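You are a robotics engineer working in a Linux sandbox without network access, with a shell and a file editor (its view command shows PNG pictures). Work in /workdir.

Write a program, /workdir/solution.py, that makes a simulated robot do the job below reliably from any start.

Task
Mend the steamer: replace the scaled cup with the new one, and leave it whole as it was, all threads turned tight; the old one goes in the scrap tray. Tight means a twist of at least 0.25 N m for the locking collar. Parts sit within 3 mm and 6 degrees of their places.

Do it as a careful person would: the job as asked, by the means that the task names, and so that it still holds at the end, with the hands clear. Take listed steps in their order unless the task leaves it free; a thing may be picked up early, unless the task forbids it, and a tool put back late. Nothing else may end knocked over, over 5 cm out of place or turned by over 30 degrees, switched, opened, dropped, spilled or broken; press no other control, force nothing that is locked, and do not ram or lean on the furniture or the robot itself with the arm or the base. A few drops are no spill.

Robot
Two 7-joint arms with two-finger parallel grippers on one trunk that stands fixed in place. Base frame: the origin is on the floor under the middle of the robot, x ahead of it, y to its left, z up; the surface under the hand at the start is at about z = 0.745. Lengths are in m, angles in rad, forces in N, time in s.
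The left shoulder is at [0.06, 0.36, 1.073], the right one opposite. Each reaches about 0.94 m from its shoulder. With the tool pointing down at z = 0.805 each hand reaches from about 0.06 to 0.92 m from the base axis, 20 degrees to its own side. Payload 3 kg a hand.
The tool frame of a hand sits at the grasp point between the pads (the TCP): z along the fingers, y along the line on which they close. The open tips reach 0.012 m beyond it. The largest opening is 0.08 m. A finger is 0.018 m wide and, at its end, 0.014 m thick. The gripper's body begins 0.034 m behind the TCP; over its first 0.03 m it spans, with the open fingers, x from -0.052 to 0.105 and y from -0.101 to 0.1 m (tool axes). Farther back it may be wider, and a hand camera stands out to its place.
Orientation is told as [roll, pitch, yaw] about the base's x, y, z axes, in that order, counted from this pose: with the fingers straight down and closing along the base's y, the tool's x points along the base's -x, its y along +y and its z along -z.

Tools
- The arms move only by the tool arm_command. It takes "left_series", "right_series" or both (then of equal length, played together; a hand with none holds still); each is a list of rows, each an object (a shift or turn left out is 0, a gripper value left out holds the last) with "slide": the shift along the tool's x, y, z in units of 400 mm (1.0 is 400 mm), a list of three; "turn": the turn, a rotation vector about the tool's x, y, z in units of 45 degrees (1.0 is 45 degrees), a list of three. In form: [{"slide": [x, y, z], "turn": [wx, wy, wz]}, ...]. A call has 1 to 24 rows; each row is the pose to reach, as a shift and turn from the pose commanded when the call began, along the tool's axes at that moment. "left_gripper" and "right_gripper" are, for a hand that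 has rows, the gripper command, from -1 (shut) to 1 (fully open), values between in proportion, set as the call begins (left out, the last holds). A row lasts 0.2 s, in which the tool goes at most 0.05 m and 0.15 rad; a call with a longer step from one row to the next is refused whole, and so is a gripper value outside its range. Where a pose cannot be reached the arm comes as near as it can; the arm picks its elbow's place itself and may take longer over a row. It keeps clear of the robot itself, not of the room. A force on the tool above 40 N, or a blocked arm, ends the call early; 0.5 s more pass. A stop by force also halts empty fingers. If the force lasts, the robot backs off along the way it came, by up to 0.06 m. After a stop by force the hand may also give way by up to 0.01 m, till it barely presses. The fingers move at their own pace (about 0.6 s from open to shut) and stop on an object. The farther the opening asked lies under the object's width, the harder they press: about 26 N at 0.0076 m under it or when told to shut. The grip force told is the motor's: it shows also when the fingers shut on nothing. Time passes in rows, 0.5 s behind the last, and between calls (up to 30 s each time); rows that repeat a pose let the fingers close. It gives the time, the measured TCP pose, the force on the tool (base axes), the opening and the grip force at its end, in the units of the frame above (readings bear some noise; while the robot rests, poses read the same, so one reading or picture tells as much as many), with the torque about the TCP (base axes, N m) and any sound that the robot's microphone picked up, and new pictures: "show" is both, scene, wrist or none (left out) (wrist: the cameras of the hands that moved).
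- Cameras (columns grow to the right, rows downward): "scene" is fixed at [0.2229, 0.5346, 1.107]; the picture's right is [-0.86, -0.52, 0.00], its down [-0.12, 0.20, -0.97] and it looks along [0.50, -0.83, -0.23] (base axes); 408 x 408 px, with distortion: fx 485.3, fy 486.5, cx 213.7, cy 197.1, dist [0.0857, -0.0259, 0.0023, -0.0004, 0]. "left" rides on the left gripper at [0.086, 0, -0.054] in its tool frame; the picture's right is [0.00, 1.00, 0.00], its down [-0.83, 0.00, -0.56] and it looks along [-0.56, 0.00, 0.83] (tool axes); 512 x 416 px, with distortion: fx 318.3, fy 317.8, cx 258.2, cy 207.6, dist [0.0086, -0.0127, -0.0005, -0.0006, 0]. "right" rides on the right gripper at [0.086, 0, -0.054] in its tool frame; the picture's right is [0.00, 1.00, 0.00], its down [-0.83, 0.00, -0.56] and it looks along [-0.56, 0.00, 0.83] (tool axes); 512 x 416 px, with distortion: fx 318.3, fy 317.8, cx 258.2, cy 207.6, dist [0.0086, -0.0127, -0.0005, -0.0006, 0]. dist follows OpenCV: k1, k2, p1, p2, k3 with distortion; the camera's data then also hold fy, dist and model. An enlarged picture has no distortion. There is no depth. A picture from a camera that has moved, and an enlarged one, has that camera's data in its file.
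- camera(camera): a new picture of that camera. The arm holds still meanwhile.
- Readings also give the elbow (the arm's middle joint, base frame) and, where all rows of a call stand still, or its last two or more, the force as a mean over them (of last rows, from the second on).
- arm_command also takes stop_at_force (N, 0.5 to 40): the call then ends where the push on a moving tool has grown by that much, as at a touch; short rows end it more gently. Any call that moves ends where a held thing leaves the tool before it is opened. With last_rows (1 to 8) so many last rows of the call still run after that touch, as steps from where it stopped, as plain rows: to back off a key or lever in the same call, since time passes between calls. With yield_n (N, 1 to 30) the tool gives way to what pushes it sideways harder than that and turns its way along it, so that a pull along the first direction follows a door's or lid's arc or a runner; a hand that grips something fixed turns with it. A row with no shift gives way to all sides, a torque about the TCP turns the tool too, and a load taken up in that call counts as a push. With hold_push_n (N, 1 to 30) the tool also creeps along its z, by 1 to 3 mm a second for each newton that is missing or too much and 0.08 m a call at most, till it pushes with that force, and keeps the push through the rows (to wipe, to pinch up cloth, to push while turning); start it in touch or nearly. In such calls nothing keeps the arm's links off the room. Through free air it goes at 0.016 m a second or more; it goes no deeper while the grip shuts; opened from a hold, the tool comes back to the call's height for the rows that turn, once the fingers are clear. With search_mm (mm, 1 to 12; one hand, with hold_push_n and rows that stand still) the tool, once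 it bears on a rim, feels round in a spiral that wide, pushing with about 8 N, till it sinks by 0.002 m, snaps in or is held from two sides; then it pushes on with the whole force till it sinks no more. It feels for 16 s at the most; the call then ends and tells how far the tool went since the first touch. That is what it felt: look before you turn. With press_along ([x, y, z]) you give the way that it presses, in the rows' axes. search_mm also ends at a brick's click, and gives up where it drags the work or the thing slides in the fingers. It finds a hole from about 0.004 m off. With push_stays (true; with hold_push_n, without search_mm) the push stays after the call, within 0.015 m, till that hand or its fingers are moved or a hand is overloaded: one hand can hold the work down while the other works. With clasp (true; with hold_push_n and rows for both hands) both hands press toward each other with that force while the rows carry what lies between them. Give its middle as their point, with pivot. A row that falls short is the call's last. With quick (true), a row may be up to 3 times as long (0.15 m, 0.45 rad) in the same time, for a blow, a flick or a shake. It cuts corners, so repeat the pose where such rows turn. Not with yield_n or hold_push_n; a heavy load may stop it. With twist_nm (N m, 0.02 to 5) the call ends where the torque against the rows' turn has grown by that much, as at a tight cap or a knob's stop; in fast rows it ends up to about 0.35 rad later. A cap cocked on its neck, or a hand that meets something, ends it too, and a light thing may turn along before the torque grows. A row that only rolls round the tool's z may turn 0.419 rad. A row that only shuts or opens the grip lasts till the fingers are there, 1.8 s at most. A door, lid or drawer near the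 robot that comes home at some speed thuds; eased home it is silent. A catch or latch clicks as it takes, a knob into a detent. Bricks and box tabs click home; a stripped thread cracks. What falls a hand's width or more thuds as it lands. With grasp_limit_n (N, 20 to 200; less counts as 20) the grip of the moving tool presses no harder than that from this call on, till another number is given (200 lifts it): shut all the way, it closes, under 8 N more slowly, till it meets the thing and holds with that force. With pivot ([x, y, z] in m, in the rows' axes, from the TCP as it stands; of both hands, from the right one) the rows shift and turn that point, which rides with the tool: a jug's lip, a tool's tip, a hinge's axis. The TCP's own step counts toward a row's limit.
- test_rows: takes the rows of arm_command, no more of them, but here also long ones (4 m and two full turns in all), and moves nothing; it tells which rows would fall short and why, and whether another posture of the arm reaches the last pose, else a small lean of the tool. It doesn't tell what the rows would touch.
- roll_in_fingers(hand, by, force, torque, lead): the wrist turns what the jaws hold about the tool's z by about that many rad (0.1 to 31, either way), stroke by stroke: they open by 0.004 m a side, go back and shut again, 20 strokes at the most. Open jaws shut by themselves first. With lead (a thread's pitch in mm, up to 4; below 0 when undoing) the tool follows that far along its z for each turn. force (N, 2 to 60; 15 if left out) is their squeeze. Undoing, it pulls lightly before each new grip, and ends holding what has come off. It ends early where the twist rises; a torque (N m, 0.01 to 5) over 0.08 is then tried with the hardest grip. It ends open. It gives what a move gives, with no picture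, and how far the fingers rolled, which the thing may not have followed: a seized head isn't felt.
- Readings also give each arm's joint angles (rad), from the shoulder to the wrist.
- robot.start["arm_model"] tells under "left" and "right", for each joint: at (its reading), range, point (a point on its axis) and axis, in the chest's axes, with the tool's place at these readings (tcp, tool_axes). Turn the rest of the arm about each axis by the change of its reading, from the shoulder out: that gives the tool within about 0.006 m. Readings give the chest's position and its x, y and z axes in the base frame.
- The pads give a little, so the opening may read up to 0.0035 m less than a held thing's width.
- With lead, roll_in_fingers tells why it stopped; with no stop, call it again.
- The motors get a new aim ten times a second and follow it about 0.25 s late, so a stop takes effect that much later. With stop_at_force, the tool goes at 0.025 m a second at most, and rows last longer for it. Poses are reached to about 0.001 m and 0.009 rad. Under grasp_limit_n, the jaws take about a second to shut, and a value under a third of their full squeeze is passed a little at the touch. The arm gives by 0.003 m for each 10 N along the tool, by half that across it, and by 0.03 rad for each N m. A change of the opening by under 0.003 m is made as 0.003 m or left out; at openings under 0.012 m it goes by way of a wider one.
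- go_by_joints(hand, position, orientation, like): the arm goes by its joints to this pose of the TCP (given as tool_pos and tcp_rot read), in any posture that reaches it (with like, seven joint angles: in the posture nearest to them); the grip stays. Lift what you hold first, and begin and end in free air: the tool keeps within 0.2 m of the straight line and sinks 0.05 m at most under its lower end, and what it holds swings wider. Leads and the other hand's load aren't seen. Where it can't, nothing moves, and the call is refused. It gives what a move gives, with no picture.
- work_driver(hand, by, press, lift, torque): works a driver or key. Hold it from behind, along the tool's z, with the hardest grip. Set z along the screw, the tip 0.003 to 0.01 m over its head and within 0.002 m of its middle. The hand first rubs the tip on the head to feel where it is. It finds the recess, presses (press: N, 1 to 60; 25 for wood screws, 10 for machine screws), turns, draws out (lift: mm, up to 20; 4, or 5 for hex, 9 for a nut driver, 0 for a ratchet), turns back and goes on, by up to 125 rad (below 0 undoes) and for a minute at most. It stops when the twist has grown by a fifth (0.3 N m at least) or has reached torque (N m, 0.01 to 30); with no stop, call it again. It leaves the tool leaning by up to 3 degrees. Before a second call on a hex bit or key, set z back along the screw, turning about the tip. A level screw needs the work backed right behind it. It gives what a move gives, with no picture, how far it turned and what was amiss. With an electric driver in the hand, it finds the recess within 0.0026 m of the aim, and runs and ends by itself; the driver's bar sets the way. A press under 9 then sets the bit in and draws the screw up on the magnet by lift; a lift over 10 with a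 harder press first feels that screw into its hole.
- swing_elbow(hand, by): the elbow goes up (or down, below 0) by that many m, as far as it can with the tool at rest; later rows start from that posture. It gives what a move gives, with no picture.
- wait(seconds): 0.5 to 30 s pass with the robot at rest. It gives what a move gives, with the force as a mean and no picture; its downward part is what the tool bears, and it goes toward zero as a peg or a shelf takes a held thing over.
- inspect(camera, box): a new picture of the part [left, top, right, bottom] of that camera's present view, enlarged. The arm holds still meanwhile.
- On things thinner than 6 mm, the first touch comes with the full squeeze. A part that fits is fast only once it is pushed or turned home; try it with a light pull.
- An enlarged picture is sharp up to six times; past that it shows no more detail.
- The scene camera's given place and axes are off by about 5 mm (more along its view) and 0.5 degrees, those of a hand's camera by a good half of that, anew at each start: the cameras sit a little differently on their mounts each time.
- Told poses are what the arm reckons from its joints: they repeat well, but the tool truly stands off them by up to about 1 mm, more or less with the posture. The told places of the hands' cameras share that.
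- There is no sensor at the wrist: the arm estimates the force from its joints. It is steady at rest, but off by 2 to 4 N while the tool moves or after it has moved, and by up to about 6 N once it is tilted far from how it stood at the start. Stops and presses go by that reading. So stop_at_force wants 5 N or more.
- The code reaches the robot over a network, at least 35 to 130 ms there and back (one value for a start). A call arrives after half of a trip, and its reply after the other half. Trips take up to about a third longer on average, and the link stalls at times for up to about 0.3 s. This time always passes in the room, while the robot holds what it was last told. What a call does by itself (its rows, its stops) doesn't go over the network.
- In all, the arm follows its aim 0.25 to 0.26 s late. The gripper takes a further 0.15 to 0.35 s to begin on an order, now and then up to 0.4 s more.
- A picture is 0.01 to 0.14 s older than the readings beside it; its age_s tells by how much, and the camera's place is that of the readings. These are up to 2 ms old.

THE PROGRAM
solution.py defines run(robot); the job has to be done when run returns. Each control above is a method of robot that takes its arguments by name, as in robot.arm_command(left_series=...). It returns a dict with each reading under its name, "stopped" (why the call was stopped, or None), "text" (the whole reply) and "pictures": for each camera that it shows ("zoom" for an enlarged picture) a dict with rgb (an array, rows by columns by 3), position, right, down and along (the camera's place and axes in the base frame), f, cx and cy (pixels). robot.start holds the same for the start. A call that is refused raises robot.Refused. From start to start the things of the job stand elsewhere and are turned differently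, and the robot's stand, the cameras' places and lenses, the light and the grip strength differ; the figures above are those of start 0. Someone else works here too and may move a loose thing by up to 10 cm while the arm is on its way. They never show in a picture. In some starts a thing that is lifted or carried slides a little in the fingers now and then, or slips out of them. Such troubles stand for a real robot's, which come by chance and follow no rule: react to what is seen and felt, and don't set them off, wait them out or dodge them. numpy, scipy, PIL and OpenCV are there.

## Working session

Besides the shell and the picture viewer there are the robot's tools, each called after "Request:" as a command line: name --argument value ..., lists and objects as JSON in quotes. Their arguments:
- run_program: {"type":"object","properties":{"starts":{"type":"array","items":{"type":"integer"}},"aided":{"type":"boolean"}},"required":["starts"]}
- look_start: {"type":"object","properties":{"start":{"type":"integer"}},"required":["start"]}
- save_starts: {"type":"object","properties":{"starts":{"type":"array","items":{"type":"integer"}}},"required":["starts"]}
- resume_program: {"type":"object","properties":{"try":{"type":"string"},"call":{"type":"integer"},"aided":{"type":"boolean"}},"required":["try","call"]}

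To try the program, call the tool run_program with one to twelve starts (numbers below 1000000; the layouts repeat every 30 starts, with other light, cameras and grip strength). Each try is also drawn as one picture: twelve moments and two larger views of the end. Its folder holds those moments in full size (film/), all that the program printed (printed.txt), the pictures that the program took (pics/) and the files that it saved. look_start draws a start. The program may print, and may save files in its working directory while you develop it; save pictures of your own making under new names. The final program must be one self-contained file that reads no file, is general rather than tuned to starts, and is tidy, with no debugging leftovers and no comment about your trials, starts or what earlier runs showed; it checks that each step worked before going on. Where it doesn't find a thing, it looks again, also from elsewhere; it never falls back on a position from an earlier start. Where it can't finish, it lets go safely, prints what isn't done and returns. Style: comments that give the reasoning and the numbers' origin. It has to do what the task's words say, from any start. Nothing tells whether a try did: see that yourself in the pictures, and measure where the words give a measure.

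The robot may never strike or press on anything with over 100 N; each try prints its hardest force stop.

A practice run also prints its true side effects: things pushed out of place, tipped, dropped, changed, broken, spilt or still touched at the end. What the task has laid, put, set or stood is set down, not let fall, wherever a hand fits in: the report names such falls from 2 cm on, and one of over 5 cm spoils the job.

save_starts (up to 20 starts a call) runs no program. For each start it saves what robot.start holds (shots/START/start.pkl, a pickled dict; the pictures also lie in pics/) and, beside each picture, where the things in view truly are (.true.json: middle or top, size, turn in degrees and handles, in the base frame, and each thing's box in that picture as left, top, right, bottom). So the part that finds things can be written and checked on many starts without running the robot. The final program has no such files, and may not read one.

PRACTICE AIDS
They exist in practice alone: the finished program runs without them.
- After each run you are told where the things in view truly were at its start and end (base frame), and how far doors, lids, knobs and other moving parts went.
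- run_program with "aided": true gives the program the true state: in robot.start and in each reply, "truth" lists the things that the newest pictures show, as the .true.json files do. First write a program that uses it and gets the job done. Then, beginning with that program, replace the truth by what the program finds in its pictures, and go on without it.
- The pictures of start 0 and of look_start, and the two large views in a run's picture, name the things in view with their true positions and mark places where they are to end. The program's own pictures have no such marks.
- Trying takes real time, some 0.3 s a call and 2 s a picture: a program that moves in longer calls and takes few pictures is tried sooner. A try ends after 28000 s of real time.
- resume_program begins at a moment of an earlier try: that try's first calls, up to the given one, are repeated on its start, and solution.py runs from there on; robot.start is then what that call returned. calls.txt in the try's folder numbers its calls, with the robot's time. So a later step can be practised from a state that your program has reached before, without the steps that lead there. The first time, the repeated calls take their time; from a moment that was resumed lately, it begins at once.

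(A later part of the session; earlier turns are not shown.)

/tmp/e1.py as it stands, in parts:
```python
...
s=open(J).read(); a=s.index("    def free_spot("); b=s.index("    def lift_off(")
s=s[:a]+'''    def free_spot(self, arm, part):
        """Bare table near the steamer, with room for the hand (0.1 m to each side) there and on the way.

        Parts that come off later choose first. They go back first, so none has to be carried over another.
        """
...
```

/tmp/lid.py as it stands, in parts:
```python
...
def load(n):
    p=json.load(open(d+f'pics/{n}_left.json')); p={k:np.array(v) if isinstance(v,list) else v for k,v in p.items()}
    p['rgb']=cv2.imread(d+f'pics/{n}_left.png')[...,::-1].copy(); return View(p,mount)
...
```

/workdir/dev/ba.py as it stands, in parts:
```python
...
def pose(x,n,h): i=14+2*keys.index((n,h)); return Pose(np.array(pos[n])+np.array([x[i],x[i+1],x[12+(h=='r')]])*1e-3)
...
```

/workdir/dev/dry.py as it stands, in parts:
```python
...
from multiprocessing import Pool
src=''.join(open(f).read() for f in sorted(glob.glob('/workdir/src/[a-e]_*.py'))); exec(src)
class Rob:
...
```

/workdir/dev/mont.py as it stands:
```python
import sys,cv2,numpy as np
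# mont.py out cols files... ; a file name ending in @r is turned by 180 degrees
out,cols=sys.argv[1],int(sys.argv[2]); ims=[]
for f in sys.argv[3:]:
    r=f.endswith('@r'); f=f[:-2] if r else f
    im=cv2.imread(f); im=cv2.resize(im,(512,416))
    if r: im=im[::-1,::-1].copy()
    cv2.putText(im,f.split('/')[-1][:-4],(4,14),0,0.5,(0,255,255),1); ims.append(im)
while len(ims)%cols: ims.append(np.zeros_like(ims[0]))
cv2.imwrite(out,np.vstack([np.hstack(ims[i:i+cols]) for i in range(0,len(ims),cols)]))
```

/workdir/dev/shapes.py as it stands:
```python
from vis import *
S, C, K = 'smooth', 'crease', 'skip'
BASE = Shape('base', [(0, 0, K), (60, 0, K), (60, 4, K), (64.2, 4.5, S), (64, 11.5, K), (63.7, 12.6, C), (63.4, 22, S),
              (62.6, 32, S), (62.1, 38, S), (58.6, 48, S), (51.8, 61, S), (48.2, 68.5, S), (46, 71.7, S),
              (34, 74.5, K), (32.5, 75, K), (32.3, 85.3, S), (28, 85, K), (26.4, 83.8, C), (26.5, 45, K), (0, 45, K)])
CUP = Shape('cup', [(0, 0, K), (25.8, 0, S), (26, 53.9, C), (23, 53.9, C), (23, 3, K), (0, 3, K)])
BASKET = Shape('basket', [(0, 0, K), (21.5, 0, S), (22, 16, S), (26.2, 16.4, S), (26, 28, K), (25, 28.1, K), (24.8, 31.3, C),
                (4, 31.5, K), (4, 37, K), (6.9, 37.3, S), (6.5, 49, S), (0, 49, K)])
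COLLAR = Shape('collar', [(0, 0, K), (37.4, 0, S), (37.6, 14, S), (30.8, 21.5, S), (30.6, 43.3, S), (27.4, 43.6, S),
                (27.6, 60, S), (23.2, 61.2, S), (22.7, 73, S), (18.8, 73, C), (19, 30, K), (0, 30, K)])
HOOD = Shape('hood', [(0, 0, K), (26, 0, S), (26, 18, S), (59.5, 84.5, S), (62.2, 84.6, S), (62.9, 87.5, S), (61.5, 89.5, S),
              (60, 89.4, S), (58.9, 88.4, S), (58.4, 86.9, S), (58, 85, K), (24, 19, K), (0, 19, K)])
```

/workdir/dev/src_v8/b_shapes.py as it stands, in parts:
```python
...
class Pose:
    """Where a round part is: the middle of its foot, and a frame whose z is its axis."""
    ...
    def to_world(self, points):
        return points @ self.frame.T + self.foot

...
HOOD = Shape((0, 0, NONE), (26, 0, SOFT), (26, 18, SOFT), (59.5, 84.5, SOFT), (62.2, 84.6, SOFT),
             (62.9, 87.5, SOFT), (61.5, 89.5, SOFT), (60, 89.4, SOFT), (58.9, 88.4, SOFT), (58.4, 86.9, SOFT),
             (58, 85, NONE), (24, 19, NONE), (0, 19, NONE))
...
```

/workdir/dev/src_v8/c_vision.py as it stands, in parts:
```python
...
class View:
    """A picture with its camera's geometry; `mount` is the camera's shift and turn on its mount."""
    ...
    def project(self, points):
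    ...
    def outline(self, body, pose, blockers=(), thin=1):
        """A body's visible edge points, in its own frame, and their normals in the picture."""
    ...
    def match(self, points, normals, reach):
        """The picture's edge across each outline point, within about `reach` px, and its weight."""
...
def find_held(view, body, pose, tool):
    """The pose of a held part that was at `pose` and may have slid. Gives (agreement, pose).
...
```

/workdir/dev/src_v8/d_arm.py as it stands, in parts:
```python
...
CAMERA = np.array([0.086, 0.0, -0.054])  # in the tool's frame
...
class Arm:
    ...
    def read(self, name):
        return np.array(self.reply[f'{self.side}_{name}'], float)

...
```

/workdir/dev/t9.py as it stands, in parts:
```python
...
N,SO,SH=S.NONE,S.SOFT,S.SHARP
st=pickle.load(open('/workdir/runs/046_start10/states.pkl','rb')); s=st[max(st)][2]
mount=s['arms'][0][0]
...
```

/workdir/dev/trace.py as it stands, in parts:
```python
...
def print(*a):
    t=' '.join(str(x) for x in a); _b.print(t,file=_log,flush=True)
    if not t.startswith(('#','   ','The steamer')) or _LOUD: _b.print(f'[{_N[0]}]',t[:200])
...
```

```bash
cd /workdir && cat dev/sh2.sh dev/show.sh; W=260 dev/show.sh 058_start151 122 150
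```

```text
#!/bin/bash
# compact trace: sh2.sh RUN from to THING
W=400 /workdir/dev/show.sh $1 $2 $3 t | python3 -c "
import sys,re
keep=sys.argv[1].split(',') if len(sys.argv)>1 else []
fits=[]
def flush():
    global fits
    if fits: print('     ',len(fits),'fits, best',max(fits,key=lambda l:float(l.split()[1])).strip()); fits=[]
for l in sys.stdin:
    l=l.rstrip()
    if l.strip().startswith('fit '): fits.append(l); continue
    flush()
    l=re.sub(r'(\w+)=\[[^]]*\]\S* ?',lambda m:m.group(0) if m.group(1) in keep else '',l)
    l=re.sub(r' Tz \S+','',l); l=re.sub(r' el \S+','',l)
    print(l[:200])
flush()
" $4
#!/bin/bash
# usage: show.sh RUNPREFIX from to
d=$(ls -d /workdir/runs/$1* | tail -1); cut -c1-400 $(find $d -name trace.txt | head -1) | awk -v a=${2:-0} -v b=${3:-9999} '/^#/{n=substr($1,2)+0} n>=a&&n<=b' | if [ -z "$4" ]; then sed 's/ \(new\|base\|hood\|collar\|basket\|sca\|tray\|top\)=.*//'; else cat; fi | cut -c1-${W:-220}
#122 pic right set_down<carry_away<scrap
       find_held 0.75 [0.7255 -0.3614 0.7829] tilt 0.1  shift [0.9 -0.1 -0.4]
#123 200.9 r go<set_down<carry_away [0.7261 -0.3622 0.8239] [0.01 -0.08 -0.00] F [2 0 -0] Tz 0.06 w 0.0511 el -0.36 q[0.0 0.7 -0.0 1.8 0.0 0.6 -0.0] 
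#124 202.4 r lower<set_down<carry_away [0.7266 -0.3623 0.8133] [0.01 -0.08 -0.00] F [3 1 1] Tz 0.12 w 0.0511 el -0.36 q[0.0 0.7 -0.0 1.8 0.0 0.6 -0.0] stopped in row 5 (right hand): force
#125 203.6 r set_fingers<let_go<set_down [0.7266 -0.3623 0.8133] [0.01 -0.08 -0.00] F [3 1 1] Tz 0.12 w 0.0721 el -0.36 q[0.0 0.7 -0.0 1.8 0.0 0.6 -0.0] 
#126 204.8 r go<let_go<set_down [0.7243 -0.3621 0.8395] [0.01 -0.08 -0.00] F [1 1 1] Tz 0.06 w 0.0721 el -0.36 q[0.0 0.6 -0.0 1.8 0.0 0.6 -0.0] 
#127 207.1 r go<travel<overviews [0.6066 -0.3608 1.1210] [-0.00 -0.00 0.00] F [1 1 0] Tz -0.09 w 0.0721 el -0.36 q[0.0 -0.0 -0.0 2.0 -0.0 1.2 -0.0] 
#128 pic right overviews<see_tray<scrapped
       find_tray [ 0.725   -0.36125  0.7575 ]
#129 209.2 r go<travel<look_at [0.7222 -0.3615 0.8894] [-0.00 0.01 -0.01] F [1 0 0] Tz -0.04 w 0.0721 el -0.36 q[0.0 0.6 -0.0 1.8 0.0 0.8 -0.0] 
#130 pic right look_at<close_look<see_part
       fit 0.87 [0.7268 -0.3614 0.7580]
       fit 0.89 [0.7265 -0.3614 0.7585]
#131 212.2 r go<travel<look_at [0.7557 -0.0016 0.9703] [-0.00 -0.10 0.48] F [3 1 1] Tz -0.01 w 0.0721 el -0.24 q[0.4 0.8 0.1 1.1 -0.1 1.1 0.0] 
#132 pic right look_at<close_look<see_part
       fit 0.65 [0.8179 0.0271 0.7534]
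       fit 0.66 [0.8253 0.0299 0.7449]
       fit 0.77 [0.8187 0.0273 0.7538]
       fit 0.69 [0.8245 0.0291 0.7449]
#134 214.5 r go<travel<approach [0.8001 0.0230 0.8423] [0.00 -0.56 0.27] F [2 -1 -1] Tz -0.06 w 0.0721 el -0.21 q[0.5 1.0 -0.1 1.3 -0.2 0.3 0.4] 
#135 215.3 r set_fingers<approach<grasp [0.8001 0.0229 0.8421] [0.00 -0.56 0.27] F [2 -0 -1] Tz -0.07 w 0.0721 el -0.21 q[0.5 1.0 -0.1 1.3 -0.2 0.3 0.4] 
#136 pic right approach<grasp<fetch
       fit 0.71 [0.8179 0.0270 0.7546]
#137 217.8 r approach<grasp<fetch [0.8150 0.0260 0.8177] [-0.00 -0.56 0.27] F [0 1 2] Tz -0.02 w 0.0721 el -0.21 q[0.5 1.1 -0.1 1.2 -0.2 0.3 0.4] stopped in row 8 (right hand): force
put on the new cup: the fingers met something on their way to the new cup
#138 219.4 l back_off<attempt<run [0.3401 0.3796 1.1427] [0.00 0.00 -0.00] F [-1 -0 -2] Tz -0.05 w 0.0801 el 0.39 q[0.1 -0.9 -0.1 2.6 -0.1 1.4 0.0] 
#139 220.2 r set_fingers<back_off<attempt [0.8142 0.0260 0.8178] [-0.00 -0.56 0.28] F [2 -1 3] Tz 0.10 w 0.0721 el -0.21 q[0.5 1.1 -0.1 1.2 -0.2 0.3 0.4] 
#140 222.0 r back_off<attempt<run [0.7943 0.0203 0.8511] [0.00 -0.56 0.27] F [0 -0 1] Tz -0.19 w 0.0721 el -0.21 q[0.5 1.0 -0.1 1.3 -0.2 0.3 0.4] 
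#141 223.8 r go<travel<look_at [0.7551 -0.0047 0.9690] [0.00 -0.10 0.47] F [1 -1 -0] Tz -0.05 w 0.0721 el -0.24 q[0.4 0.8 0.1 1.1 -0.1 1.1 0.0] 
#142 pic right look_at<close_look<see_part
       fit 0.65 [0.8168 0.0271 0.7534]
       fit 0.66 [0.8223 0.0299 0.7450]
       fit 0.76 [0.8185 0.0275 0.7539]
       fit 0.70 [0.8232 0.0300 0.7452]
#144 226.1 r go<travel<approach [0.8006 0.0218 0.8415] [-0.00 -0.56 0.27] F [1 0 -1] Tz -0.03 w 0.0721 el -0.21 q[0.5 1.0 -0.1 1.3 -0.2 0.3 0.4] 
#145 226.9 r set_fingers<approach<grasp [0.8006 0.0217 0.8414] [-0.01 -0.56 0.27] F [2 0 -1] Tz -0.03 w 0.0721 el -0.21 q[0.5 1.0 -0.1 1.3 -0.2 0.3 0.4] 
#146 pic right approach<grasp<fetch
       fit 0.70 [0.8178 0.0269 0.7547]
#147 229.3 r approach<grasp<fetch [0.8152 0.0268 0.8175] [-0.01 -0.56 0.27] F [1 1 1] Tz -0.10 w 0.0721 el -0.21 q[0.5 1.1 -0.1 1.2 -0.2 0.3 0.4] stopped in row 8 (right hand): the force on the tool passed its limit at 40 N (the readings are from after the sto
put on the new cup: the fingers met something on their way to the new cup
#148 230.8 l back_off<attempt<run [0.3401 0.3796 1.1427] [0.00 0.00 -0.00] F [-2 2 -1] Tz -0.01 w 0.0801 el 0.39 q[0.1 -0.9 -0.1 2.6 -0.1 1.4 0.0] 
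#149 231.7 r set_fingers<back_off<attempt [0.8152 0.0269 0.8176] [-0.01 -0.56 0.27] F [1 1 1] Tz -0.10 w 0.0721 el -0.21 q[0.5 1.1 -0.1 1.2 -0.2 0.3 0.4] 
#150 233.3 r back_off<attempt<run [0.7943 0.0212 0.8511] [-0.01 -0.56 0.27] F [1 1 -1] Tz -0.18 w 0.0721 el -0.21 q[0.5 1.0 -0.1 1.3 -0.2 0.3 0.4] 
```

View /workdir/runs/058_start151/film.png

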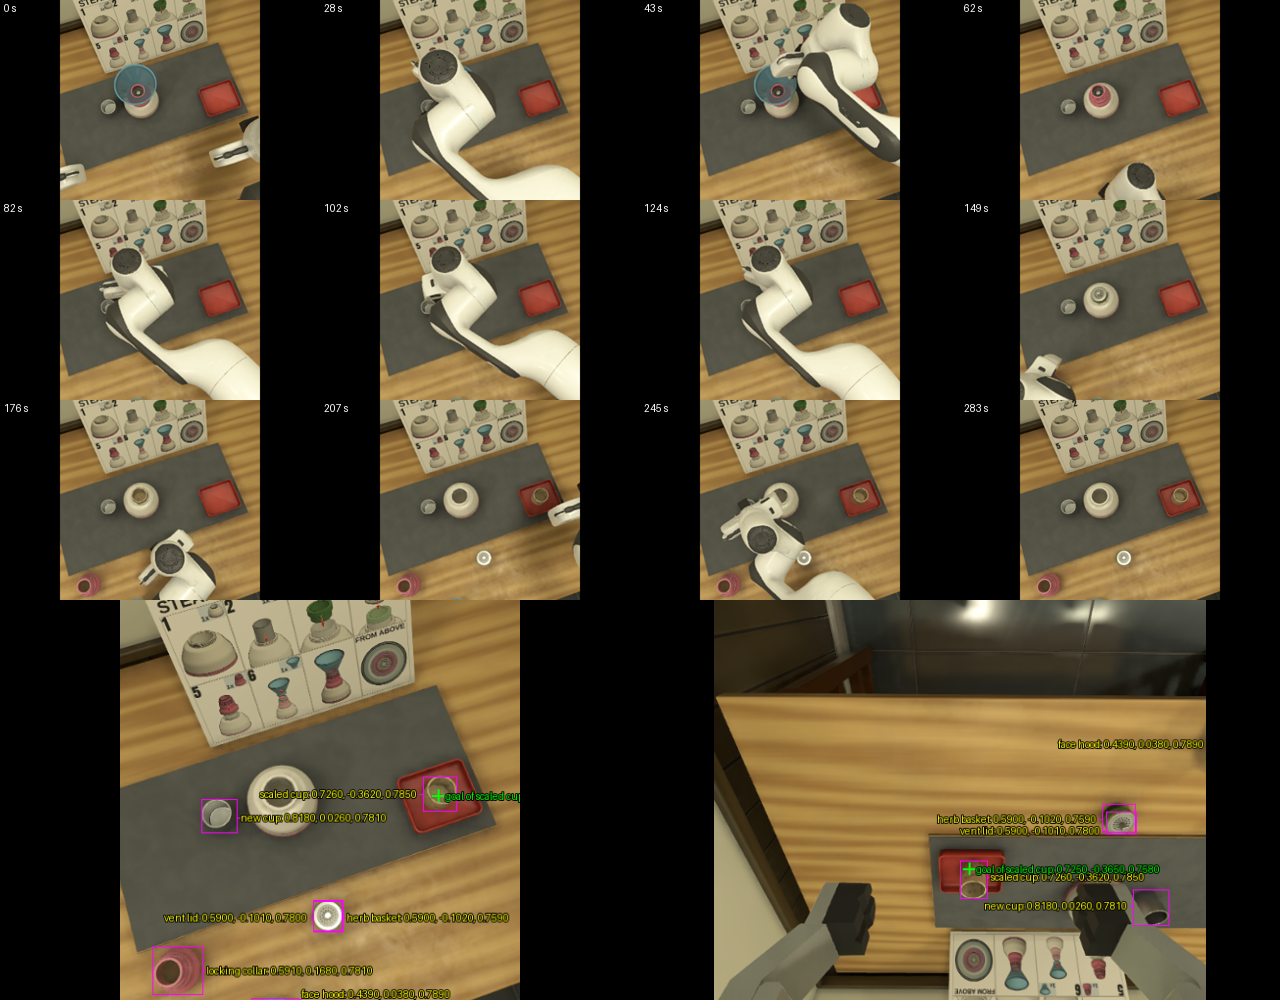

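```bash
cd /workdir && W=260 dev/show.sh 058_start165 243 270 t | cut -c1-330
```

```text
#243 393.8 r tuck_elbow<travel<approach [0.7388 -0.6080 0.8581] [0.47 -0.01 -0.62] F [-0 1 0] Tz -0.06 w 0.075 el -0.48 q[-0.5 0.8 0.1 1.5 0.6 0.8 -0.2] right hand out of reach, approached as far as the arm can: row 1
#244 395.4 r set_fingers<approach<grasp [0.7388 -0.6080 0.8581] [0.47 -0.01 -0.62] F [-1 1 0] Tz -0.04 w 0.0298 el -0.48 q[-0.5 0.8 0.1 1.5 0.6 0.8 -0.2] 
#245 pic right approach<grasp<fetch new=[0.764 -0.088 0.826]y172 lid=[0.765 -0.089 0.872]y-91 collar=[0.764 -0.088 0.866]y-98 hood=[0.781 -0.549 0.789]y-128 tray=[0.676 -0.365 0.765]y-90
       fit 0.79 [0.7803 -0.5491 0.7447]
#246 398.4 r approach<grasp<fetch [0.7495 -0.5904 0.8168] [0.47 0.00 -0.62] F [-1 -0 0] Tz 0.08 w 0.0298 el -0.48 q[-0.5 0.9 0.1 1.5 0.6 0.8 -0.2] 
#247 399.7 r set_fingers<shut_on<grasp [0.7501 -0.5907 0.8173] [0.47 0.00 -0.63] F [1 1 2] Tz -0.04 w 0.0027 el -0.48 q[-0.5 0.9 0.1 1.5 0.6 0.8 -0.2] 
#248 401.5 r go<fetch<put_in [0.7500 -0.5906 0.8400] [0.47 0.01 -0.63] F [-2 1 0] Tz -0.15 w 0.0027 el -0.48 q[-0.5 0.8 0.1 1.5 0.6 0.8 -0.2] 
#249 402.9 r go<travel<pass_low [0.7500 -0.5905 0.8754] [0.47 0.01 -0.63] F [-1 2 -0] Tz -0.25 w 0.0027 el -0.48 q[-0.5 0.7 0.1 1.5 0.6 0.9 -0.1] 
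#250 406.1 r go<travel<pass_low [0.7560 -0.2995 0.8750] [0.47 0.00 -0.22] F [-2 1 -1] Tz -0.17 w 0.0027 el -0.39 q[-0.2 0.7 0.2 1.7 0.5 0.8 -0.1] 
#251 407.3 r go<travel<pass_low [0.7573 -0.3008 0.8409] [0.47 0.00 -0.22] F [-2 1 -1] Tz -0.15 w 0.0027 el -0.39 q[-0.2 0.7 0.2 1.7 0.5 0.7 -0.2] 
#252 410.4 r go<travel<line_up [0.7574 -0.3011 0.9808] [0.47 0.00 -0.22] F [-1 1 0] Tz -0.09 w 0.0027 el -0.38 q[-0.2 0.5 0.2 1.6 0.5 0.9 -0.0] 
#253 412.6 r go<travel<line_up [0.7616 -0.1417 0.9903] [0.47 0.01 -0.02] F [-2 1 -1] Tz -0.14 w 0.0027 el -0.34 q[0.0 0.6 0.3 1.5 0.4 1.0 0.0] 
#254 pic right line_up<put_on<put_in new=[0.764 -0.088 0.826]y172 lid=[0.765 -0.089 0.872]y-91 collar=[0.764 -0.088 0.866]y-98 hood=[0.762 -0.089 0.962]2y-91 base=[0.764 -0.088 0.796]y-91 tray=[0.676 -0.365 0.765]y-90
       find_held 0.46 [0.7640 -0.0870 0.9144] tilt 1.5  shift [-1.8 1.0 4.6]
       fit 0.84 [0.7650 -0.0888 0.7540]
#255 414.1 r go<travel<line_up [0.7661 -0.1422 0.9897] [0.46 0.03 0.02] F [-2 1 1] Tz -0.09 w 0.0027 el -0.34 q[0.0 0.7 0.3 1.4 0.3 1.1 0.0] 
#256 pic right line_up<put_on<put_in new=[0.764 -0.088 0.826]y172 lid=[0.765 -0.089 0.872]y-91 collar=[0.764 -0.088 0.866]y-98 hood=[0.764 -0.089 0.961]3y-89 base=[0.764 -0.088 0.796]y-91 tray=[0.676 -0.365 0.765]y-90
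       find_held 0.48 [0.7654 -0.0879 0.9131] tilt 0.5  shift [-0.2 0.5 0.2]
       fit 0.85 [0.7648 -0.0883 0.7541]
#257 415.6 r go<travel<line_up [0.7653 -0.1426 0.9888] [0.45 0.02 0.02] F [-1 -0 -0] Tz -0.03 w 0.0027 el -0.34 q[0.0 0.7 0.3 1.4 0.3 1.1 0.0] 
#258 416.9 r put_on<put_in<attempt [0.7645 -0.1417 0.9832] [0.45 0.02 0.02] F [-1 0 -2] Tz -0.08 w 0.0027 el -0.34 q[0.0 0.7 0.3 1.4 0.3 1.0 0.0] 
#259 418.3 r lower<put_on<put_in [0.7647 -0.1414 0.9766] [0.46 0.02 0.02] F [-0 1 1] Tz -0.04 w 0.0027 el -0.34 q[0.0 0.7 0.3 1.4 0.3 1.0 0.0] stopped in row 4 (right hand): force
#260 419.6 r lower<put_on<put_in [0.7651 -0.1418 0.9751] [0.46 0.01 0.02] F [-0 3 1] Tz -0.22 w 0.0027 el -0.34 q[0.0 0.7 0.3 1.4 0.3 1.0 0.0] stopped in row 3 (right hand): force
put on the face hood: the face hood has caught 7 mm short of its place
#261 421.2 l back_off<attempt<run [0.3389 0.3795 1.1437] [0.00 0.00 0.00] F [1 -2 3] Tz -0.05 w 0.08 el 0.40 q[0.1 -0.9 -0.1 2.6 -0.1 1.4 0.1] 
#262 423.1 r back_off<attempt<run [0.7647 -0.1415 1.0148] [0.46 0.02 0.01] F [-2 2 -1] Tz -0.28 w 0.0027 el -0.34 q[0.0 0.6 0.3 1.4 0.3 1.1 0.1] 
#263 424.1 r go<travel<line_up [0.7649 -0.1424 0.9954] [0.45 0.02 0.01] F [-2 -1 0] Tz -0.12 w 0.0027 el -0.34 q[0.0 0.6 0.3 1.4 0.3 1.1 0.1] 
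#264 pic right line_up<put_on<put_in new=[0.764 -0.088 0.826]y172 lid=[0.765 -0.089 0.872]y-91 collar=[0.764 -0.088 0.866]y-98 hood=[0.763 -0.090 0.966]4y-89 base=[0.764 -0.088 0.796]y-91 tray=[0.676 -0.365 0.765]y-90
       find_held 0.49 [0.7651 -0.0887 0.9180] tilt 0.2  shift [-0.5 -0.1 0.2]
       fit 0.82 [0.7650 -0.0887 0.7541]
#265 425.6 r go<travel<line_up [0.7650 -0.1424 0.9892] [0.46 0.03 0.01] F [-1 1 0] Tz -0.19 w 0.0027 el -0.34 q[0.0 0.7 0.3 1.4 0.3 1.1 0.0] 
#266 426.9 r put_on<put_in<attempt [0.7664 -0.1429 0.9832] [0.46 0.03 0.02] F [-0 2 0] Tz -0.09 w 0.0027 el -0.34 q[0.0 0.7 0.3 1.4 0.3 1.1 0.0] 
#267 428.4 r lower<put_on<put_in [0.7663 -0.1426 0.9761] [0.46 0.03 0.02] F [-1 2 1] Tz -0.14 w 0.0027 el -0.34 q[0.0 0.7 0.3 1.4 0.3 1.0 0.0] stopped in row 5 (right hand): force
#268 429.7 r lower<put_on<put_in [0.7667 -0.1431 0.9752] [0.46 0.03 0.03] F [-1 0 2] Tz -0.16 w 0.0027 el -0.34 q[0.0 0.7 0.3 1.4 0.3 1.0 0.0] stopped in row 3 (right hand): force
put on the face hood: the face hood has caught 7 mm short of its place
#269 431.4 l back_off<attempt<run [0.3388 0.3794 1.1437] [0.00 0.00 0.00] F [1 -1 1] Tz -0.03 w 0.08 el 0.40 q[0.1 -0.9 -0.1 2.6 -0.1 1.4 0.1] 
#270 433.2 r back_off<attempt<run [0.7656 -0.1418 1.0140] [0.45 0.03 0.02] F [0 1 -2] Tz -0.14 w 0.0027 el -0.34 q[0.0 0.6 0.3 1.4 0.3 1.1 0.1] 
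```

```bash
cd /workdir && W=260 dev/show.sh 058_start169 33 52; echo; W=260 dev/show.sh 058_start173 38 46
```

```text
#33 52.6 r go<travel<set_down [0.7621 -0.2003 0.8752] [0.52 0.01 -0.08] F [-2 -2 3] Tz 0.04 w 0.0029 el -0.36 q[-0.1 0.7 0.3 1.6 0.5 0.8 -0.1] 
#34 56.6 r go<travel<set_down [0.7490 -0.5833 0.8742] [0.51 0.01 -0.62] F [-1 0 3] Tz 0.21 w 0.0029 el -0.48 q[-0.5 0.7 0.1 1.5 0.6 0.8 -0.2] 
#35 57.5 r tuck_elbow<travel<set_down [0.7491 -0.5830 0.8741] [0.51 0.01 -0.62] F [-2 0 3] Tz 0.20 w 0.0029 el -0.48 q[-0.5 0.7 0.1 1.5 0.6 0.8 -0.2] right hand out of reach, approached as far as the arm can: row 1
#36 58.6 r go<travel<set_down [0.7513 -0.5840 0.8415] [0.52 0.01 -0.62] F [-1 1 4] Tz 0.14 w 0.0029 el -0.49 q[-0.5 0.8 0.1 1.5 0.6 0.8 -0.2] 
#37 59.5 r tuck_elbow<travel<set_down [0.7512 -0.5839 0.8416] [0.52 0.01 -0.62] F [-1 1 4] Tz 0.14 w 0.0029 el -0.49 q[-0.5 0.8 0.1 1.5 0.6 0.8 -0.2] right hand out of reach, approached as far as the arm can: row 1
#38 pic right set_down<carry_away<take_off
       find_held 0.57 [0.7815 -0.5402 0.7692] tilt 1.6  shift [-0.6 0.3 1.1]
#39 61.1 r go<set_down<carry_away [0.7515 -0.5849 0.8293] [0.53 0.04 -0.61] F [-0 -1 3] Tz 0.01 w 0.0029 el -0.49 q[-0.5 0.8 0.1 1.5 0.6 0.8 -0.2] 
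#40 62.9 r lower<set_down<carry_away [0.7516 -0.5853 0.8146] [0.53 0.04 -0.61] F [-1 -1 5] Tz 0.13 w 0.0029 el -0.49 q[-0.5 0.9 0.1 1.5 0.6 0.8 -0.2] 
#41 64.0 r set_fingers<let_go<set_down [0.7517 -0.5848 0.8130] [0.53 0.04 -0.61] F [-1 -1 3] Tz 0.16 w 0.03 el -0.49 q[-0.5 0.9 0.1 1.5 0.6 0.8 -0.2] 
#42 65.7 r go<let_go<set_down [0.7403 -0.6010 0.8521] [0.53 0.04 -0.61] F [1 -1 3] Tz 0.32 w 0.03 el -0.49 q[-0.5 0.8 0.1 1.5 0.6 0.9 -0.2] the right wrist leant on something, up to 20 N | stopped in row 5 (right hand): the arm was blocked; the commanded pose 
take off the face hood: the right arm was stopped: stopped in row 5 (right hand): the arm was blocked; the commanded pose is now the measured one
#43 67.2 l back_off<attempt<run [0.3405 0.3796 1.1430] [0.00 0.00 -0.00] F [0 0 1] Tz -0.06 w 0.0799 el 0.38 q[0.1 -0.9 -0.1 2.6 -0.1 1.4 0.0] 
#44 68.0 r set_fingers<back_off<attempt [0.7401 -0.6007 0.8513] [0.53 0.04 -0.61] F [0 -1 2] Tz 0.22 w 0.03 el -0.49 q[-0.5 0.8 0.1 1.5 0.6 0.9 -0.2] 
#45 69.0 r back_off<attempt<run [0.7382 -0.5989 0.8560] [0.53 0.04 -0.61] F [1 -1 2] Tz 0.28 w 0.03 el -0.49 q[-0.5 0.8 0.1 1.5 0.6 0.9 -0.2] the right wrist leant on something, up to 15 N | stopped in row 3 (right hand): the arm was blocked (hand on something
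#46 71.1 r go<travel<look_at [0.7593 -0.5358 0.9263] [0.00 0.00 -0.25] F [-1 -1 2] Tz 0.20 w 0.03 el -0.41 q[-0.2 0.7 -0.1 1.4 0.1 1.0 -0.0] the right wrist leant on something, up to 10 N
#47 pic right look_at<close_look<see_part
       fit 0.36 [0.7708 -0.5371 0.7534]
       fit 0.94 [0.7791 -0.5389 0.7446]
       fit 0.97 [0.7799 -0.5391 0.7434]
#49 73.2 r go<travel<approach [0.7391 -0.5984 0.8568] [0.47 0.00 -0.61] F [0 1 3] Tz 0.25 w 0.03 el -0.48 q[-0.5 0.8 0.1 1.5 0.5 0.8 -0.2] 
#50 74.0 r tuck_elbow<travel<approach [0.7390 -0.5985 0.8568] [0.47 0.00 -0.61] F [0 0 3] Tz 0.26 w 0.03 el -0.48 q[-0.5 0.8 0.1 1.5 0.5 0.8 -0.2] right hand out of reach, approached as far as the arm can: row 1
#51 74.8 r set_fingers<approach<grasp [0.7390 -0.5985 0.8568] [0.47 0.00 -0.61] F [0 0 3] Tz 0.24 w 0.03 el -0.48 q[-0.5 0.8 0.1 1.5 0.5 0.8 -0.2] 
#52 pic right approach<grasp<fetch
       fit 0.80 [0.7796 -0.5394 0.7433]

#38 pic right set_down<carry_away<take_off
       find_held 0.52 [0.7935 -0.5407 0.7669] tilt 3.8  shift [-3.1 -0.5 3.5]
#39 61.0 r go<set_down<carry_away [0.7622 -0.5867 0.8314] [0.50 0.06 -0.58] F [-1 0 -1] Tz -0.02 w 0.0032 el -0.50 q[-0.5 0.9 0.1 1.4 0.5 0.9 -0.1] 
#40 62.5 r lower<set_down<carry_away [0.7633 -0.5870 0.8174] [0.50 0.06 -0.58] F [-1 -2 2] Tz 0.20 w 0.0032 el -0.50 q[-0.5 0.9 0.1 1.4 0.5 0.9 -0.2] 
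#41 63.7 r set_fingers<let_go<set_down [0.7629 -0.5865 0.8162] [0.50 0.06 -0.58] F [-0 -1 -2] Tz 0.14 w 0.03 el -0.50 q[-0.5 0.9 0.1 1.4 0.5 0.9 -0.2] 
#42 65.1 r go<let_go<set_down [0.7550 -0.5998 0.8444] [0.50 0.06 -0.58] F [-1 0 -2] Tz 0.13 w 0.03 el -0.50 q[-0.5 0.9 0.1 1.4 0.5 0.9 -0.2] the right wrist leant on something, up to 18 N | stopped in row 5 (right hand): the arm was blocked; the commanded pose
take off the face hood: the right arm was stopped: stopped in row 5 (right hand): the arm was blocked; the commanded pose is now the measured one
#43 66.6 l back_off<attempt<run [0.3401 0.3794 1.1435] [0.00 0.00 -0.00] F [1 1 0] Tz 0.29 w 0.08 el 0.37 q[0.0 -0.9 -0.1 2.6 -0.1 1.4 -0.0] 
#44 67.4 r set_fingers<back_off<attempt [0.7551 -0.5998 0.8445] [0.50 0.06 -0.58] F [-1 0 -1] Tz 0.13 w 0.03 el -0.50 q[-0.5 0.9 0.1 1.4 0.5 0.9 -0.2] 
#45 68.5 r back_off<attempt<run [0.7525 -0.5981 0.8505] [0.50 0.07 -0.57] F [-2 -1 -2] Tz 0.16 w 0.03 el -0.50 q[-0.5 0.9 0.1 1.4 0.5 1.0 -0.2] the right wrist leant on something, up to 30 N | stopped in row 3 (right hand): the arm was blocked; the commanded p
#46 69.5 r go<travel<look_at [0.7531 -0.5980 0.8594] [0.50 0.07 -0.57] F [-1 -1 -2] Tz 0.00 w 0.03 el -0.50 q[-0.5 0.8 0.1 1.4 0.5 1.0 -0.1] 
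```

```bash
cd /workdir && ls dev | tr '\n' ' '; cat dev/pic.py; python3 dev/mont.py dev/m.png 2 $(python3 dev/pic.py 058_start165 254 264) $(python3 dev/pic.py 058_start150 $(grep -o '^#[0-9]* pic right line_up' runs/058_start150/*/trace.txt runs/058_start150/trace.txt 2>/dev/null | tail -1 | sed 's/.*#\([0-9]*\) .*/\1/')) $(python3 dev/pic.py 058_start173 38)
```

```text
_res.py _res15.py ba.pkl ba.py build.sh dr.sh drop.py dry.py e1.py e10.py e11.py e12.py e13.py e14.py e15.py e2.py e3.py e4.py e5.py e6.py e7.py e8.py e9.py ed.py last.sh left0.png left1.png lib0.py m.png m2.png mk.sh mk15.py mont.py ortho.py ov.py pic.py prof.py resume.py right0.png right1.png scene0.png scene1.png sh2.sh shapes.py show.sh side.py src_v1 src_v2 src_v3 src_v4 src_v5 src_v6 src_v7 src_v8 summ.py t1.py t10.py t2.py t3.py t4.py t5.py t6.py t7.py t8.py t9.py trace.py vis.py x1.py x2.py x3.py x4.py x5.py # pic.py RUN call... -> file names of the pictures of those traced calls
import sys,glob,re,os
d=glob.glob(f'/workdir/runs/{sys.argv[1]}*')[0]
calls=[int(m.group(1)) for m in (re.match(r'#(\d+) pic',l) for l in open(d+'/trace.txt')) if m]
files=sorted(glob.glob(d+'/pics/*.png'),key=lambda f:int(os.path.basename(f).split('_')[0]))
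files=[f for f in files if not os.path.basename(f).startswith('000')][-len(calls):]
print(' '.join(files[calls.index(int(c))]+'@r' for c in sys.argv[2:]))
```

View /workdir/dev/m.png

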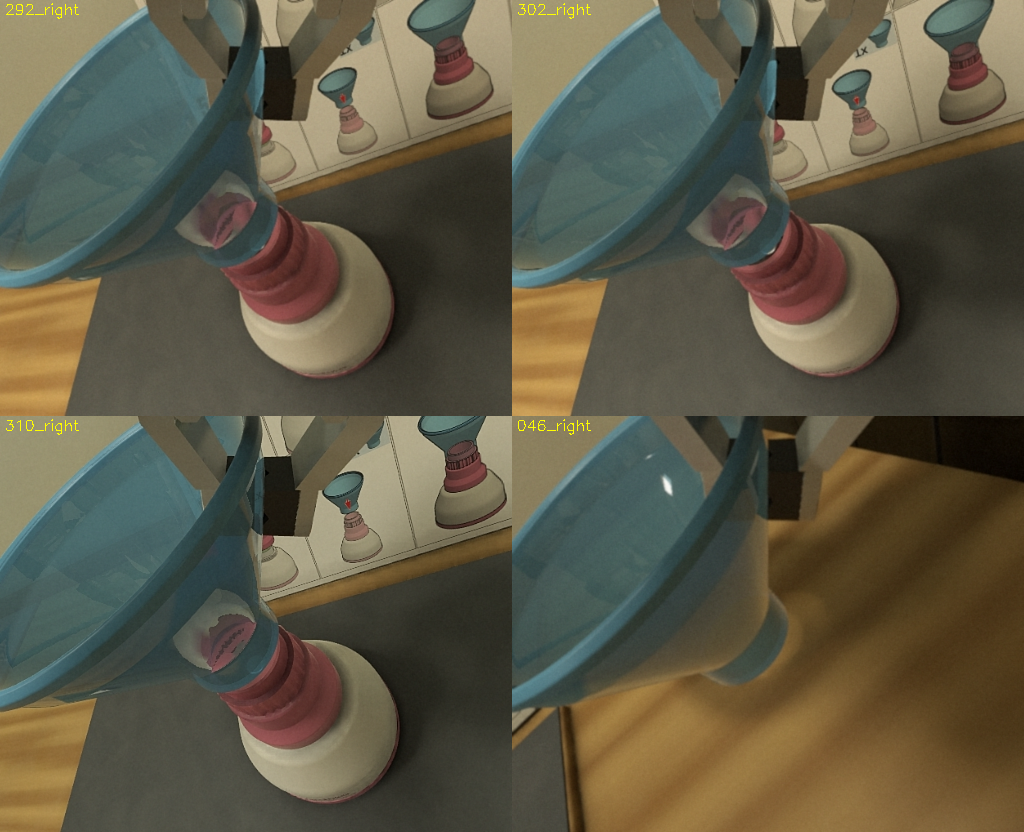

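```bash
cd /workdir && ls runs/058_start165 runs/058_start165/pics | head -30; f=$(python3 dev/pic.py 058_start165 254 | sed 's/@r//'); cat ${f%.png}.json | head -c 900; echo; ls ${f%.png}*; cat ${f%.png}.true.json 2>/dev/null | head -c 1500; cat dev/ov.py | head -40
```

```text
runs/058_start165:
calls.txt
film
film.png
pics
printed.txt
solution.py
states.pkl
trace.txt

runs/058_start165/pics:
000_left.json
000_left.png
000_right.json
000_right.png
000_scene.json
000_scene.png
003_left.json
003_left.png
004_right.json
004_right.png
008_right.json
008_right.png
011_right.json
011_right.png
014_right.json
014_right.png
016_right.json
016_right.png
019_right.json
{"position": [0.6747, -0.1649, 1.0387], "right": [0.017, 0.8903, 0.455], "down": [0.8254, -0.2693, 0.4961], "along": [0.5642, 0.3672, -0.7394], "f": 318.3, "cx": 258.2, "cy": 207.6, "fy": 317.8, "dist": [0.0086, -0.0127, -0.0005, -0.0006, 0], "model": "radial", "age_s": 0.052}
/workdir/runs/058_start165/pics/292_right.json
/workdir/runs/058_start165/pics/292_right.png
import sys,pickle; sys.path.insert(0,'/workdir/dev')
from shapes import *
def overlay(v,body,pose,blockers=(),k=2,size=None):
    pts,n=v.outline(body,pose,blockers); px=v.project(pose.to_world(pts))
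    lo=px.min(0)-15; hi=px.max(0)+15; c=(lo+hi)/2; h=max((hi-lo)[1],(hi-lo)[0]*416/512); k=416/h
    M=np.array([[k,0,256-k*c[0]],[0,k,208-k*c[1]]]); im=cv2.warpAffine(v.picture['rgb'][:,:,::-1],M,(512,416),flags=cv2.INTER_CUBIC)
    t,w=v.match(px,n,1.5)
    for p,q,ww in zip(px,t,w):
        d=np.linalg.norm(p-q)
        cv2.circle(im,tuple(np.round((M@[*p,1])*16).astype(int)),18,(0,255,0) if d<0.7 and ww>0.3 else (0,0,255),-1,16,4)
    return im
def grid(ims,cols,out='/workdir/dev/m.png',scale=1):
    while len(ims)%cols: ims.append(np.zeros_like(ims[0]))
    g=np.vstack([np.hstack(ims[i:i+cols]) for i in range(0,len(ims),cols)])
    cv2.imwrite(out,cv2.resize(g,None,fx=scale,fy=scale,interpolation=cv2.INTER_AREA))
```

```bash
cd /workdir && for d in runs/0{32,34,47,57,58}_*; do grep -h -B0 -A1 'pic .* \(line_up\|set_down\|lift_off\)' $d/trace.txt | python3 -c "
import sys,re
L=[l for l in sys.stdin if l.strip()!='--']
for a,b in zip(L,L[1:]):
    if a.startswith('#') and 'find_held' in b:
        m=re.search(r'hood=\[(\S+) (\S+) (\S+)\](\d*)y',a); e=re.search(r'find_held (\S+) \[(\S+) (\S+) (\S+)\] tilt (\S+) +shift (.*)',b)
        if m and abs(float(m[3])-0.0447-float(e[4]))<0.012 and abs(float(m[1])-float(e[2]))<.012 and abs(float(m[2])-float(e[3]))<.012 and 'line_up' in a:
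            print('$d'[5:],a.split()[0],a.split()[2][0],'sc',e[1],'dz %.1f'%((float(e[4])+0.0447-float(m[3]))*1e3),'tilt',e[5],'true',m[4] or 0,e[6])
"; done | head -70
```

```text
032_start12 #300 l sc 0.58 dz -3.7 tilt 3.0 true 4 [-1.8 2.1 2.9]
032_start12 #308 l sc 0.57 dz -3.9 tilt 0.4 true 2 [-0.5 -0.2 0.1]
032_start15 #263 r sc 0.49 dz -4.8 tilt 1.3 true 2 [-2.4 0.2 5.4]
032_start2 #246 l sc 0.50 dz -3.2 tilt 1.2 true 3 [-1.8 -0.6 3.6]
032_start5 #277 r sc 0.49 dz -1.9 tilt 2.3 true 3 [-0.7 -0.3 2.2]
034_start10 #301 l sc 0.57 dz -3.5 tilt 1.9 true 3 [-1.9 1.2 3.2]
034_start10 #303 l sc 0.55 dz -3.7 tilt 0.2 true 3 [0.0 0.0 0.2]
034_start7 #284 l sc 0.49 dz -3.4 tilt 1.1 true 3 [-1.9 1.0 3.3]
034_start7 #286 l sc 0.50 dz -2.8 tilt 0.1 true 3 [-0.5 -0.3 -0.4]
034_start8 #254 l sc 0.55 dz -3.7 tilt 2.0 true 3 [-1.5 2.2 2.6]
034_start8 #256 l sc 0.53 dz -3.2 tilt 0.1 true 3 [0.2 -0.6 -0.1]
034_start9 #254 l sc 0.47 dz -2.8 tilt 2.1 true 3 [-1.6 1.4 3.5]
034_start9 #256 l sc 0.48 dz -2.5 tilt 0.6 true 3 [-0.4 0.2 -0.6]
047_start100 #284 l sc 0.52 dz -2.8 tilt 1.7 true 3 [-1.2 1.3 2.4]
047_start100 #286 l sc 0.51 dz -3.7 tilt 0.1 true 3 [-0.4 0.1 0.1]
047_start101 #266 l sc 0.53 dz -5.8 tilt 1.4 true 2 [-2.4 0.9 6.0]
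047_start101 #268 l sc 0.50 dz -5.6 tilt 0.3 true 2 [-0.6 0.6 -0.4]
047_start103 #248 l sc 0.51 dz -2.9 tilt 1.5 true 2 [-1.7 -1.0 3.4]
047_start103 #250 l sc 0.53 dz -2.9 tilt 0.4 true 3 [-0.0 0.4 0.2]
047_start104 #274 l sc 0.52 dz -1.2 tilt 1.3 true 3 [0.1 1.5 0.5]
047_start106 #263 l sc 0.51 dz -2.1 tilt 2.7 true 3 [-1.9 2.2 2.4]
047_start106 #265 l sc 0.53 dz -2.2 tilt 0.7 true 3 [-0.7 0.4 -0.0]
047_start107 #274 l sc 0.41 dz -3.1 tilt 2.4 true 2 [-1.5 0.9 1.8]
047_start107 #276 l sc 0.47 dz -1.5 tilt 1.9 true 2 [1.7 -0.8 -0.8]
057_start131 #290 l sc 0.52 dz -2.0 tilt 1.6 true 3 [-1.9 0.9 3.1]
057_start131 #292 l sc 0.55 dz -2.0 tilt 0.4 true 3 [0.3 0.5 -0.2]
057_start132 #283 l sc 0.50 dz -4.5 tilt 0.2 true 3 [-1.5 0.9 4.6]
057_start132 #285 l sc 0.48 dz -3.4 tilt 0.5 true 3 [-0.1 0.6 -0.9]
057_start135 #296 r sc 0.55 dz -2.9 tilt 1.1 true 3 [-1.1 -0.7 2.4]
057_start135 #298 r sc 0.55 dz -2.1 tilt 0.2 true 3 [0.5 0.4 -0.2]
057_start144 #280 l sc 0.57 dz -1.5 tilt 2.0 true 1 [-0.8 -0.9 4.0]
057_start144 #282 l sc 0.72 dz 2.8 tilt 1.2 true 1 [1.7 0.1 -4.1]
057_start144 #290 l sc 0.70 dz 2.9 tilt 0.4 true 0 [0.4 -0.9 0.1]
057_start145 #306 r sc 0.48 dz -3.5 tilt 2.3 true 2 [-0.8 -0.2 2.8]
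057_start145 #308 r sc 0.50 dz -3.0 tilt 0.1 true 3 [-0.4 -0.5 0.4]
057_start146 #259 r sc 0.48 dz -3.0 tilt 2.3 true 3 [-2.1 -1.3 2.8]
057_start146 #261 r sc 0.46 dz -2.7 tilt 0.7 true 2 [0.6 -0.1 -0.1]
057_start147 #264 l sc 0.56 dz -4.0 tilt 2.8 true 3 [-1.2 0.9 3.6]
057_start147 #266 l sc 0.54 dz -4.0 tilt 0.2 true 3 [-0.3 0.1 0.0]
057_start148 #307 r sc 0.54 dz -2.4 tilt 2.5 true 3 [-0.6 -1.2 2.3]
057_start148 #309 r sc 0.56 dz -2.6 tilt 0.2 true 3 [-0.2 0.1 0.3]
057_start149 #267 l sc 0.46 dz -1.4 tilt 2.7 true 2 [-1.4 0.1 4.3]
057_start149 #269 l sc 0.47 dz -1.8 tilt 0.4 true 2 [-0.4 -0.3 0.0]
058_start150 #269 r sc 0.49 dz -2.9 tilt 1.5 true 3 [-1.2 -1.1 2.4]
058_start150 #271 r sc 0.50 dz -3.9 tilt 0.2 true 3 [-0.3 0.6 0.2]
058_start153 #264 r sc 0.44 dz -1.4 tilt 1.7 true 3 [-0.3 -1.7 -0.4]
058_start154 #298 r sc 0.47 dz -1.9 tilt 0.7 true 3 [-0.1 -1.8 1.5]
058_start154 #300 r sc 0.48 dz -1.9 tilt 0.4 true 3 [-0.2 0.2 0.4]
058_start165 #254 r sc 0.46 dz -2.9 tilt 1.5 true 2 [-1.8 1.0 4.6]
058_start165 #256 r sc 0.48 dz -3.2 tilt 0.5 true 3 [-0.2 0.5 0.2]
058_start165 #264 r sc 0.49 dz -3.3 tilt 0.2 true 4 [-0.5 -0.1 0.2]
058_start165 #272 r sc 0.50 dz -2.9 tilt 0.1 true 3 [0.4 0.3 -0.3]
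058_start165 #280 r sc 0.50 dz -3.5 tilt 0.6 true 3 [-0.1 0.2 0.0]
058_start165 #288 r sc 0.47 dz -3.8 tilt 0.5 true 3 [0.8 -0.3 -0.0]
058_start165 #296 r sc 0.47 dz -3.4 tilt 0.1 true 4 [-0.0 0.4 -0.2]
058_start169 #326 r sc 0.53 dz -3.2 tilt 1.3 true 3 [-1.5 -1.1 1.0]
058_start169 #328 r sc 0.55 dz -3.3 tilt 3.0 true 3 [-0.8 -0.6 0.4]
058_start170 #278 r sc 0.47 dz -2.6 tilt 2.0 true 3 [-0.6 -0.0 2.7]
058_start170 #280 r sc 0.53 dz -2.4 tilt 0.3 true 3 [0.0 -0.1 -0.4]
058_start172 #288 r sc 0.49 dz -3.2 tilt 3.0 true 3 [-1.3 -0.7 2.9]
058_start172 #290 r sc 0.48 dz -3.8 tilt 0.1 true 3 [0.1 0.2 -0.1]
058_start173 #271 r sc 0.48 dz -0.8 tilt 1.8 true 4 [-0.1 -1.6 0.0]
058_start175 #275 r sc 0.42 dz -2.4 tilt 0.9 true 4 [-1.1 -1.7 1.5]
058_start175 #277 r sc 0.46 dz -1.3 tilt 1.0 true 3 [0.5 -0.0 -1.7]
```

```bash
cd /workdir && cat > dev/hd.py <<'EOF'
# data set of pictures with the hood in the hand
import sys,glob,re,os,json,pickle,numpy as np,cv2
exec(''.join(open(f).read() for f in sorted(glob.glob('/workdir/src/[a-e]_*.py'))))
def vec(s): return np.array([float(x) for x in s.split()])
def pic(f):
    p=json.load(open(f[:-4]+'.json')); p={k:(np.array(v) if isinstance(v,list) else v) for k,v in p.items()}
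    p['rgb']=cv2.imread(f)[:,:,::-1].copy(); return p
def cases(pat,thing='hood',half=0.0447):
    out=[]
    for d in sorted(sum((glob.glob('/workdir/runs/'+p) for p in pat.split()),[])):
        L=open(d+'/trace.txt').read().split('\n')
        calls=[int(m.group(1)) for m in (re.match(r'#(\d+) pic',l) for l in L) if m]
        files=sorted(glob.glob(d+'/pics/*.png'),key=lambda f:int(os.path.basename(f).split('_')[0]))
        files=[f for f in files if not os.path.basename(f).startswith('000')][-len(calls):]
        st=pickle.load(open(d+'/states.pkl','rb')); mounts=st[max(st)][2]['arms']
        for a,b in zip(L,L[1:]):
            if a.startswith('#') and ' pic ' in a and 'find_held' in b:
                m=re.search(thing+r'=\[([^]]*)\](\d*)y(\S+)',a); e=re.search(r'find_held (\S+) \[([^]]*)\] tilt (\S+) +shift \[([^]]*)\]',b)
                if m and np.linalg.norm(vec(m[1])-[0,0,half]-vec(e[2]))<0.016:
                    n=int(a.split()[0][1:]); side=a.split()[2]; p=pic(files[calls.index(n)])
                    told=np.array([p['right'],p['down'],p['along']]); C=np.array([[0,1,0],[-0.83,0,-0.56],[-0.56,0,0.83]]); C=C/np.linalg.norm(C,axis=1)[:,None]
                    R=Rotation.from_matrix(told.T@C).as_matrix(); tool=Pose(p['position']-R@CAMERA,R)
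                    out.append(dict(run=os.path.basename(d),n=n,side=side,what=a.split()[3].split('<')[0],pic=p,mount=mounts[side=='right'][0],tool=tool,true=vec(m[1]),tilt=float(m[2] or 0),
                                    est=vec(e[2]),prior=vec(e[2])-R@vec(e[4])/1e3,score=float(e[1])))
    return out
def draw(v,body,pose,k=2):
    im=cv2.resize(v.picture['rgb'][:,:,::-1],None,fx=k,fy=k,interpolation=cv2.INTER_CUBIC); im=cv2.convertScaleAbs(im,alpha=1.4)
    pts,n=v.outline(body,pose); px=v.project(pose.to_world(pts)); t,w=v.match(px,n,1.5)
    for p,q,ww in zip(px,t,w):
        cv2.circle(im,tuple(np.round(((p+.5)*k-.5)*16).astype(int)),18,(0,255,0) if np.linalg.norm(p-q)<0.7 and ww>0.3 else (0,0,255),-1,16,4)
    return im
EOF
cat > dev/h1.py <<'EOF'
exec(open('/workdir/dev/hd.py').read())
cs=cases('058_start173'); print([(c['n'],c['what']) for c in cs])
c=cs[0]; v=View(c['pic'],c['mount']); body=[(HOOD,0.)]
pr=Pose(c['prior']); s,po=find_held(v,body,pr,c['tool']); print(s,po.foot,np.degrees(po.tilt),c['true'],c['tilt'],pr.foot)
cv2.imwrite('dev/m.png',np.hstack([draw(v,body,p,2.5)[:,500:] for p in (pr,po)]))
EOF
python3 dev/h1.py
```

```text
[(29, 'lift_off'), (38, 'set_down'), (60, 'set_down'), (271, 'line_up')]
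0.44836446957729814 [ 0.75978573 -0.03721702  0.90986148] 3.0548709280330653 [ 0.758 -0.038  0.957] 3.0 [ 0.75874164 -0.03873442  0.91289351]Traceback (most recent call last):
  File "/workdir/dev/h1.py", line 5, in <module>
    cv2.imwrite('dev/m.png',np.hstack([draw(v,body,p,2.5)[:,500:] for p in (pr,po)]))
                                       ~~~~^^^^^^^^^^^^^^
  File "<string>", line 28, in draw
  File "<string>", line 315, in match
  File "<string>", line 276, in project
ValueError: operands could not be broadcast together with shapes (236,2) (3,) 
```

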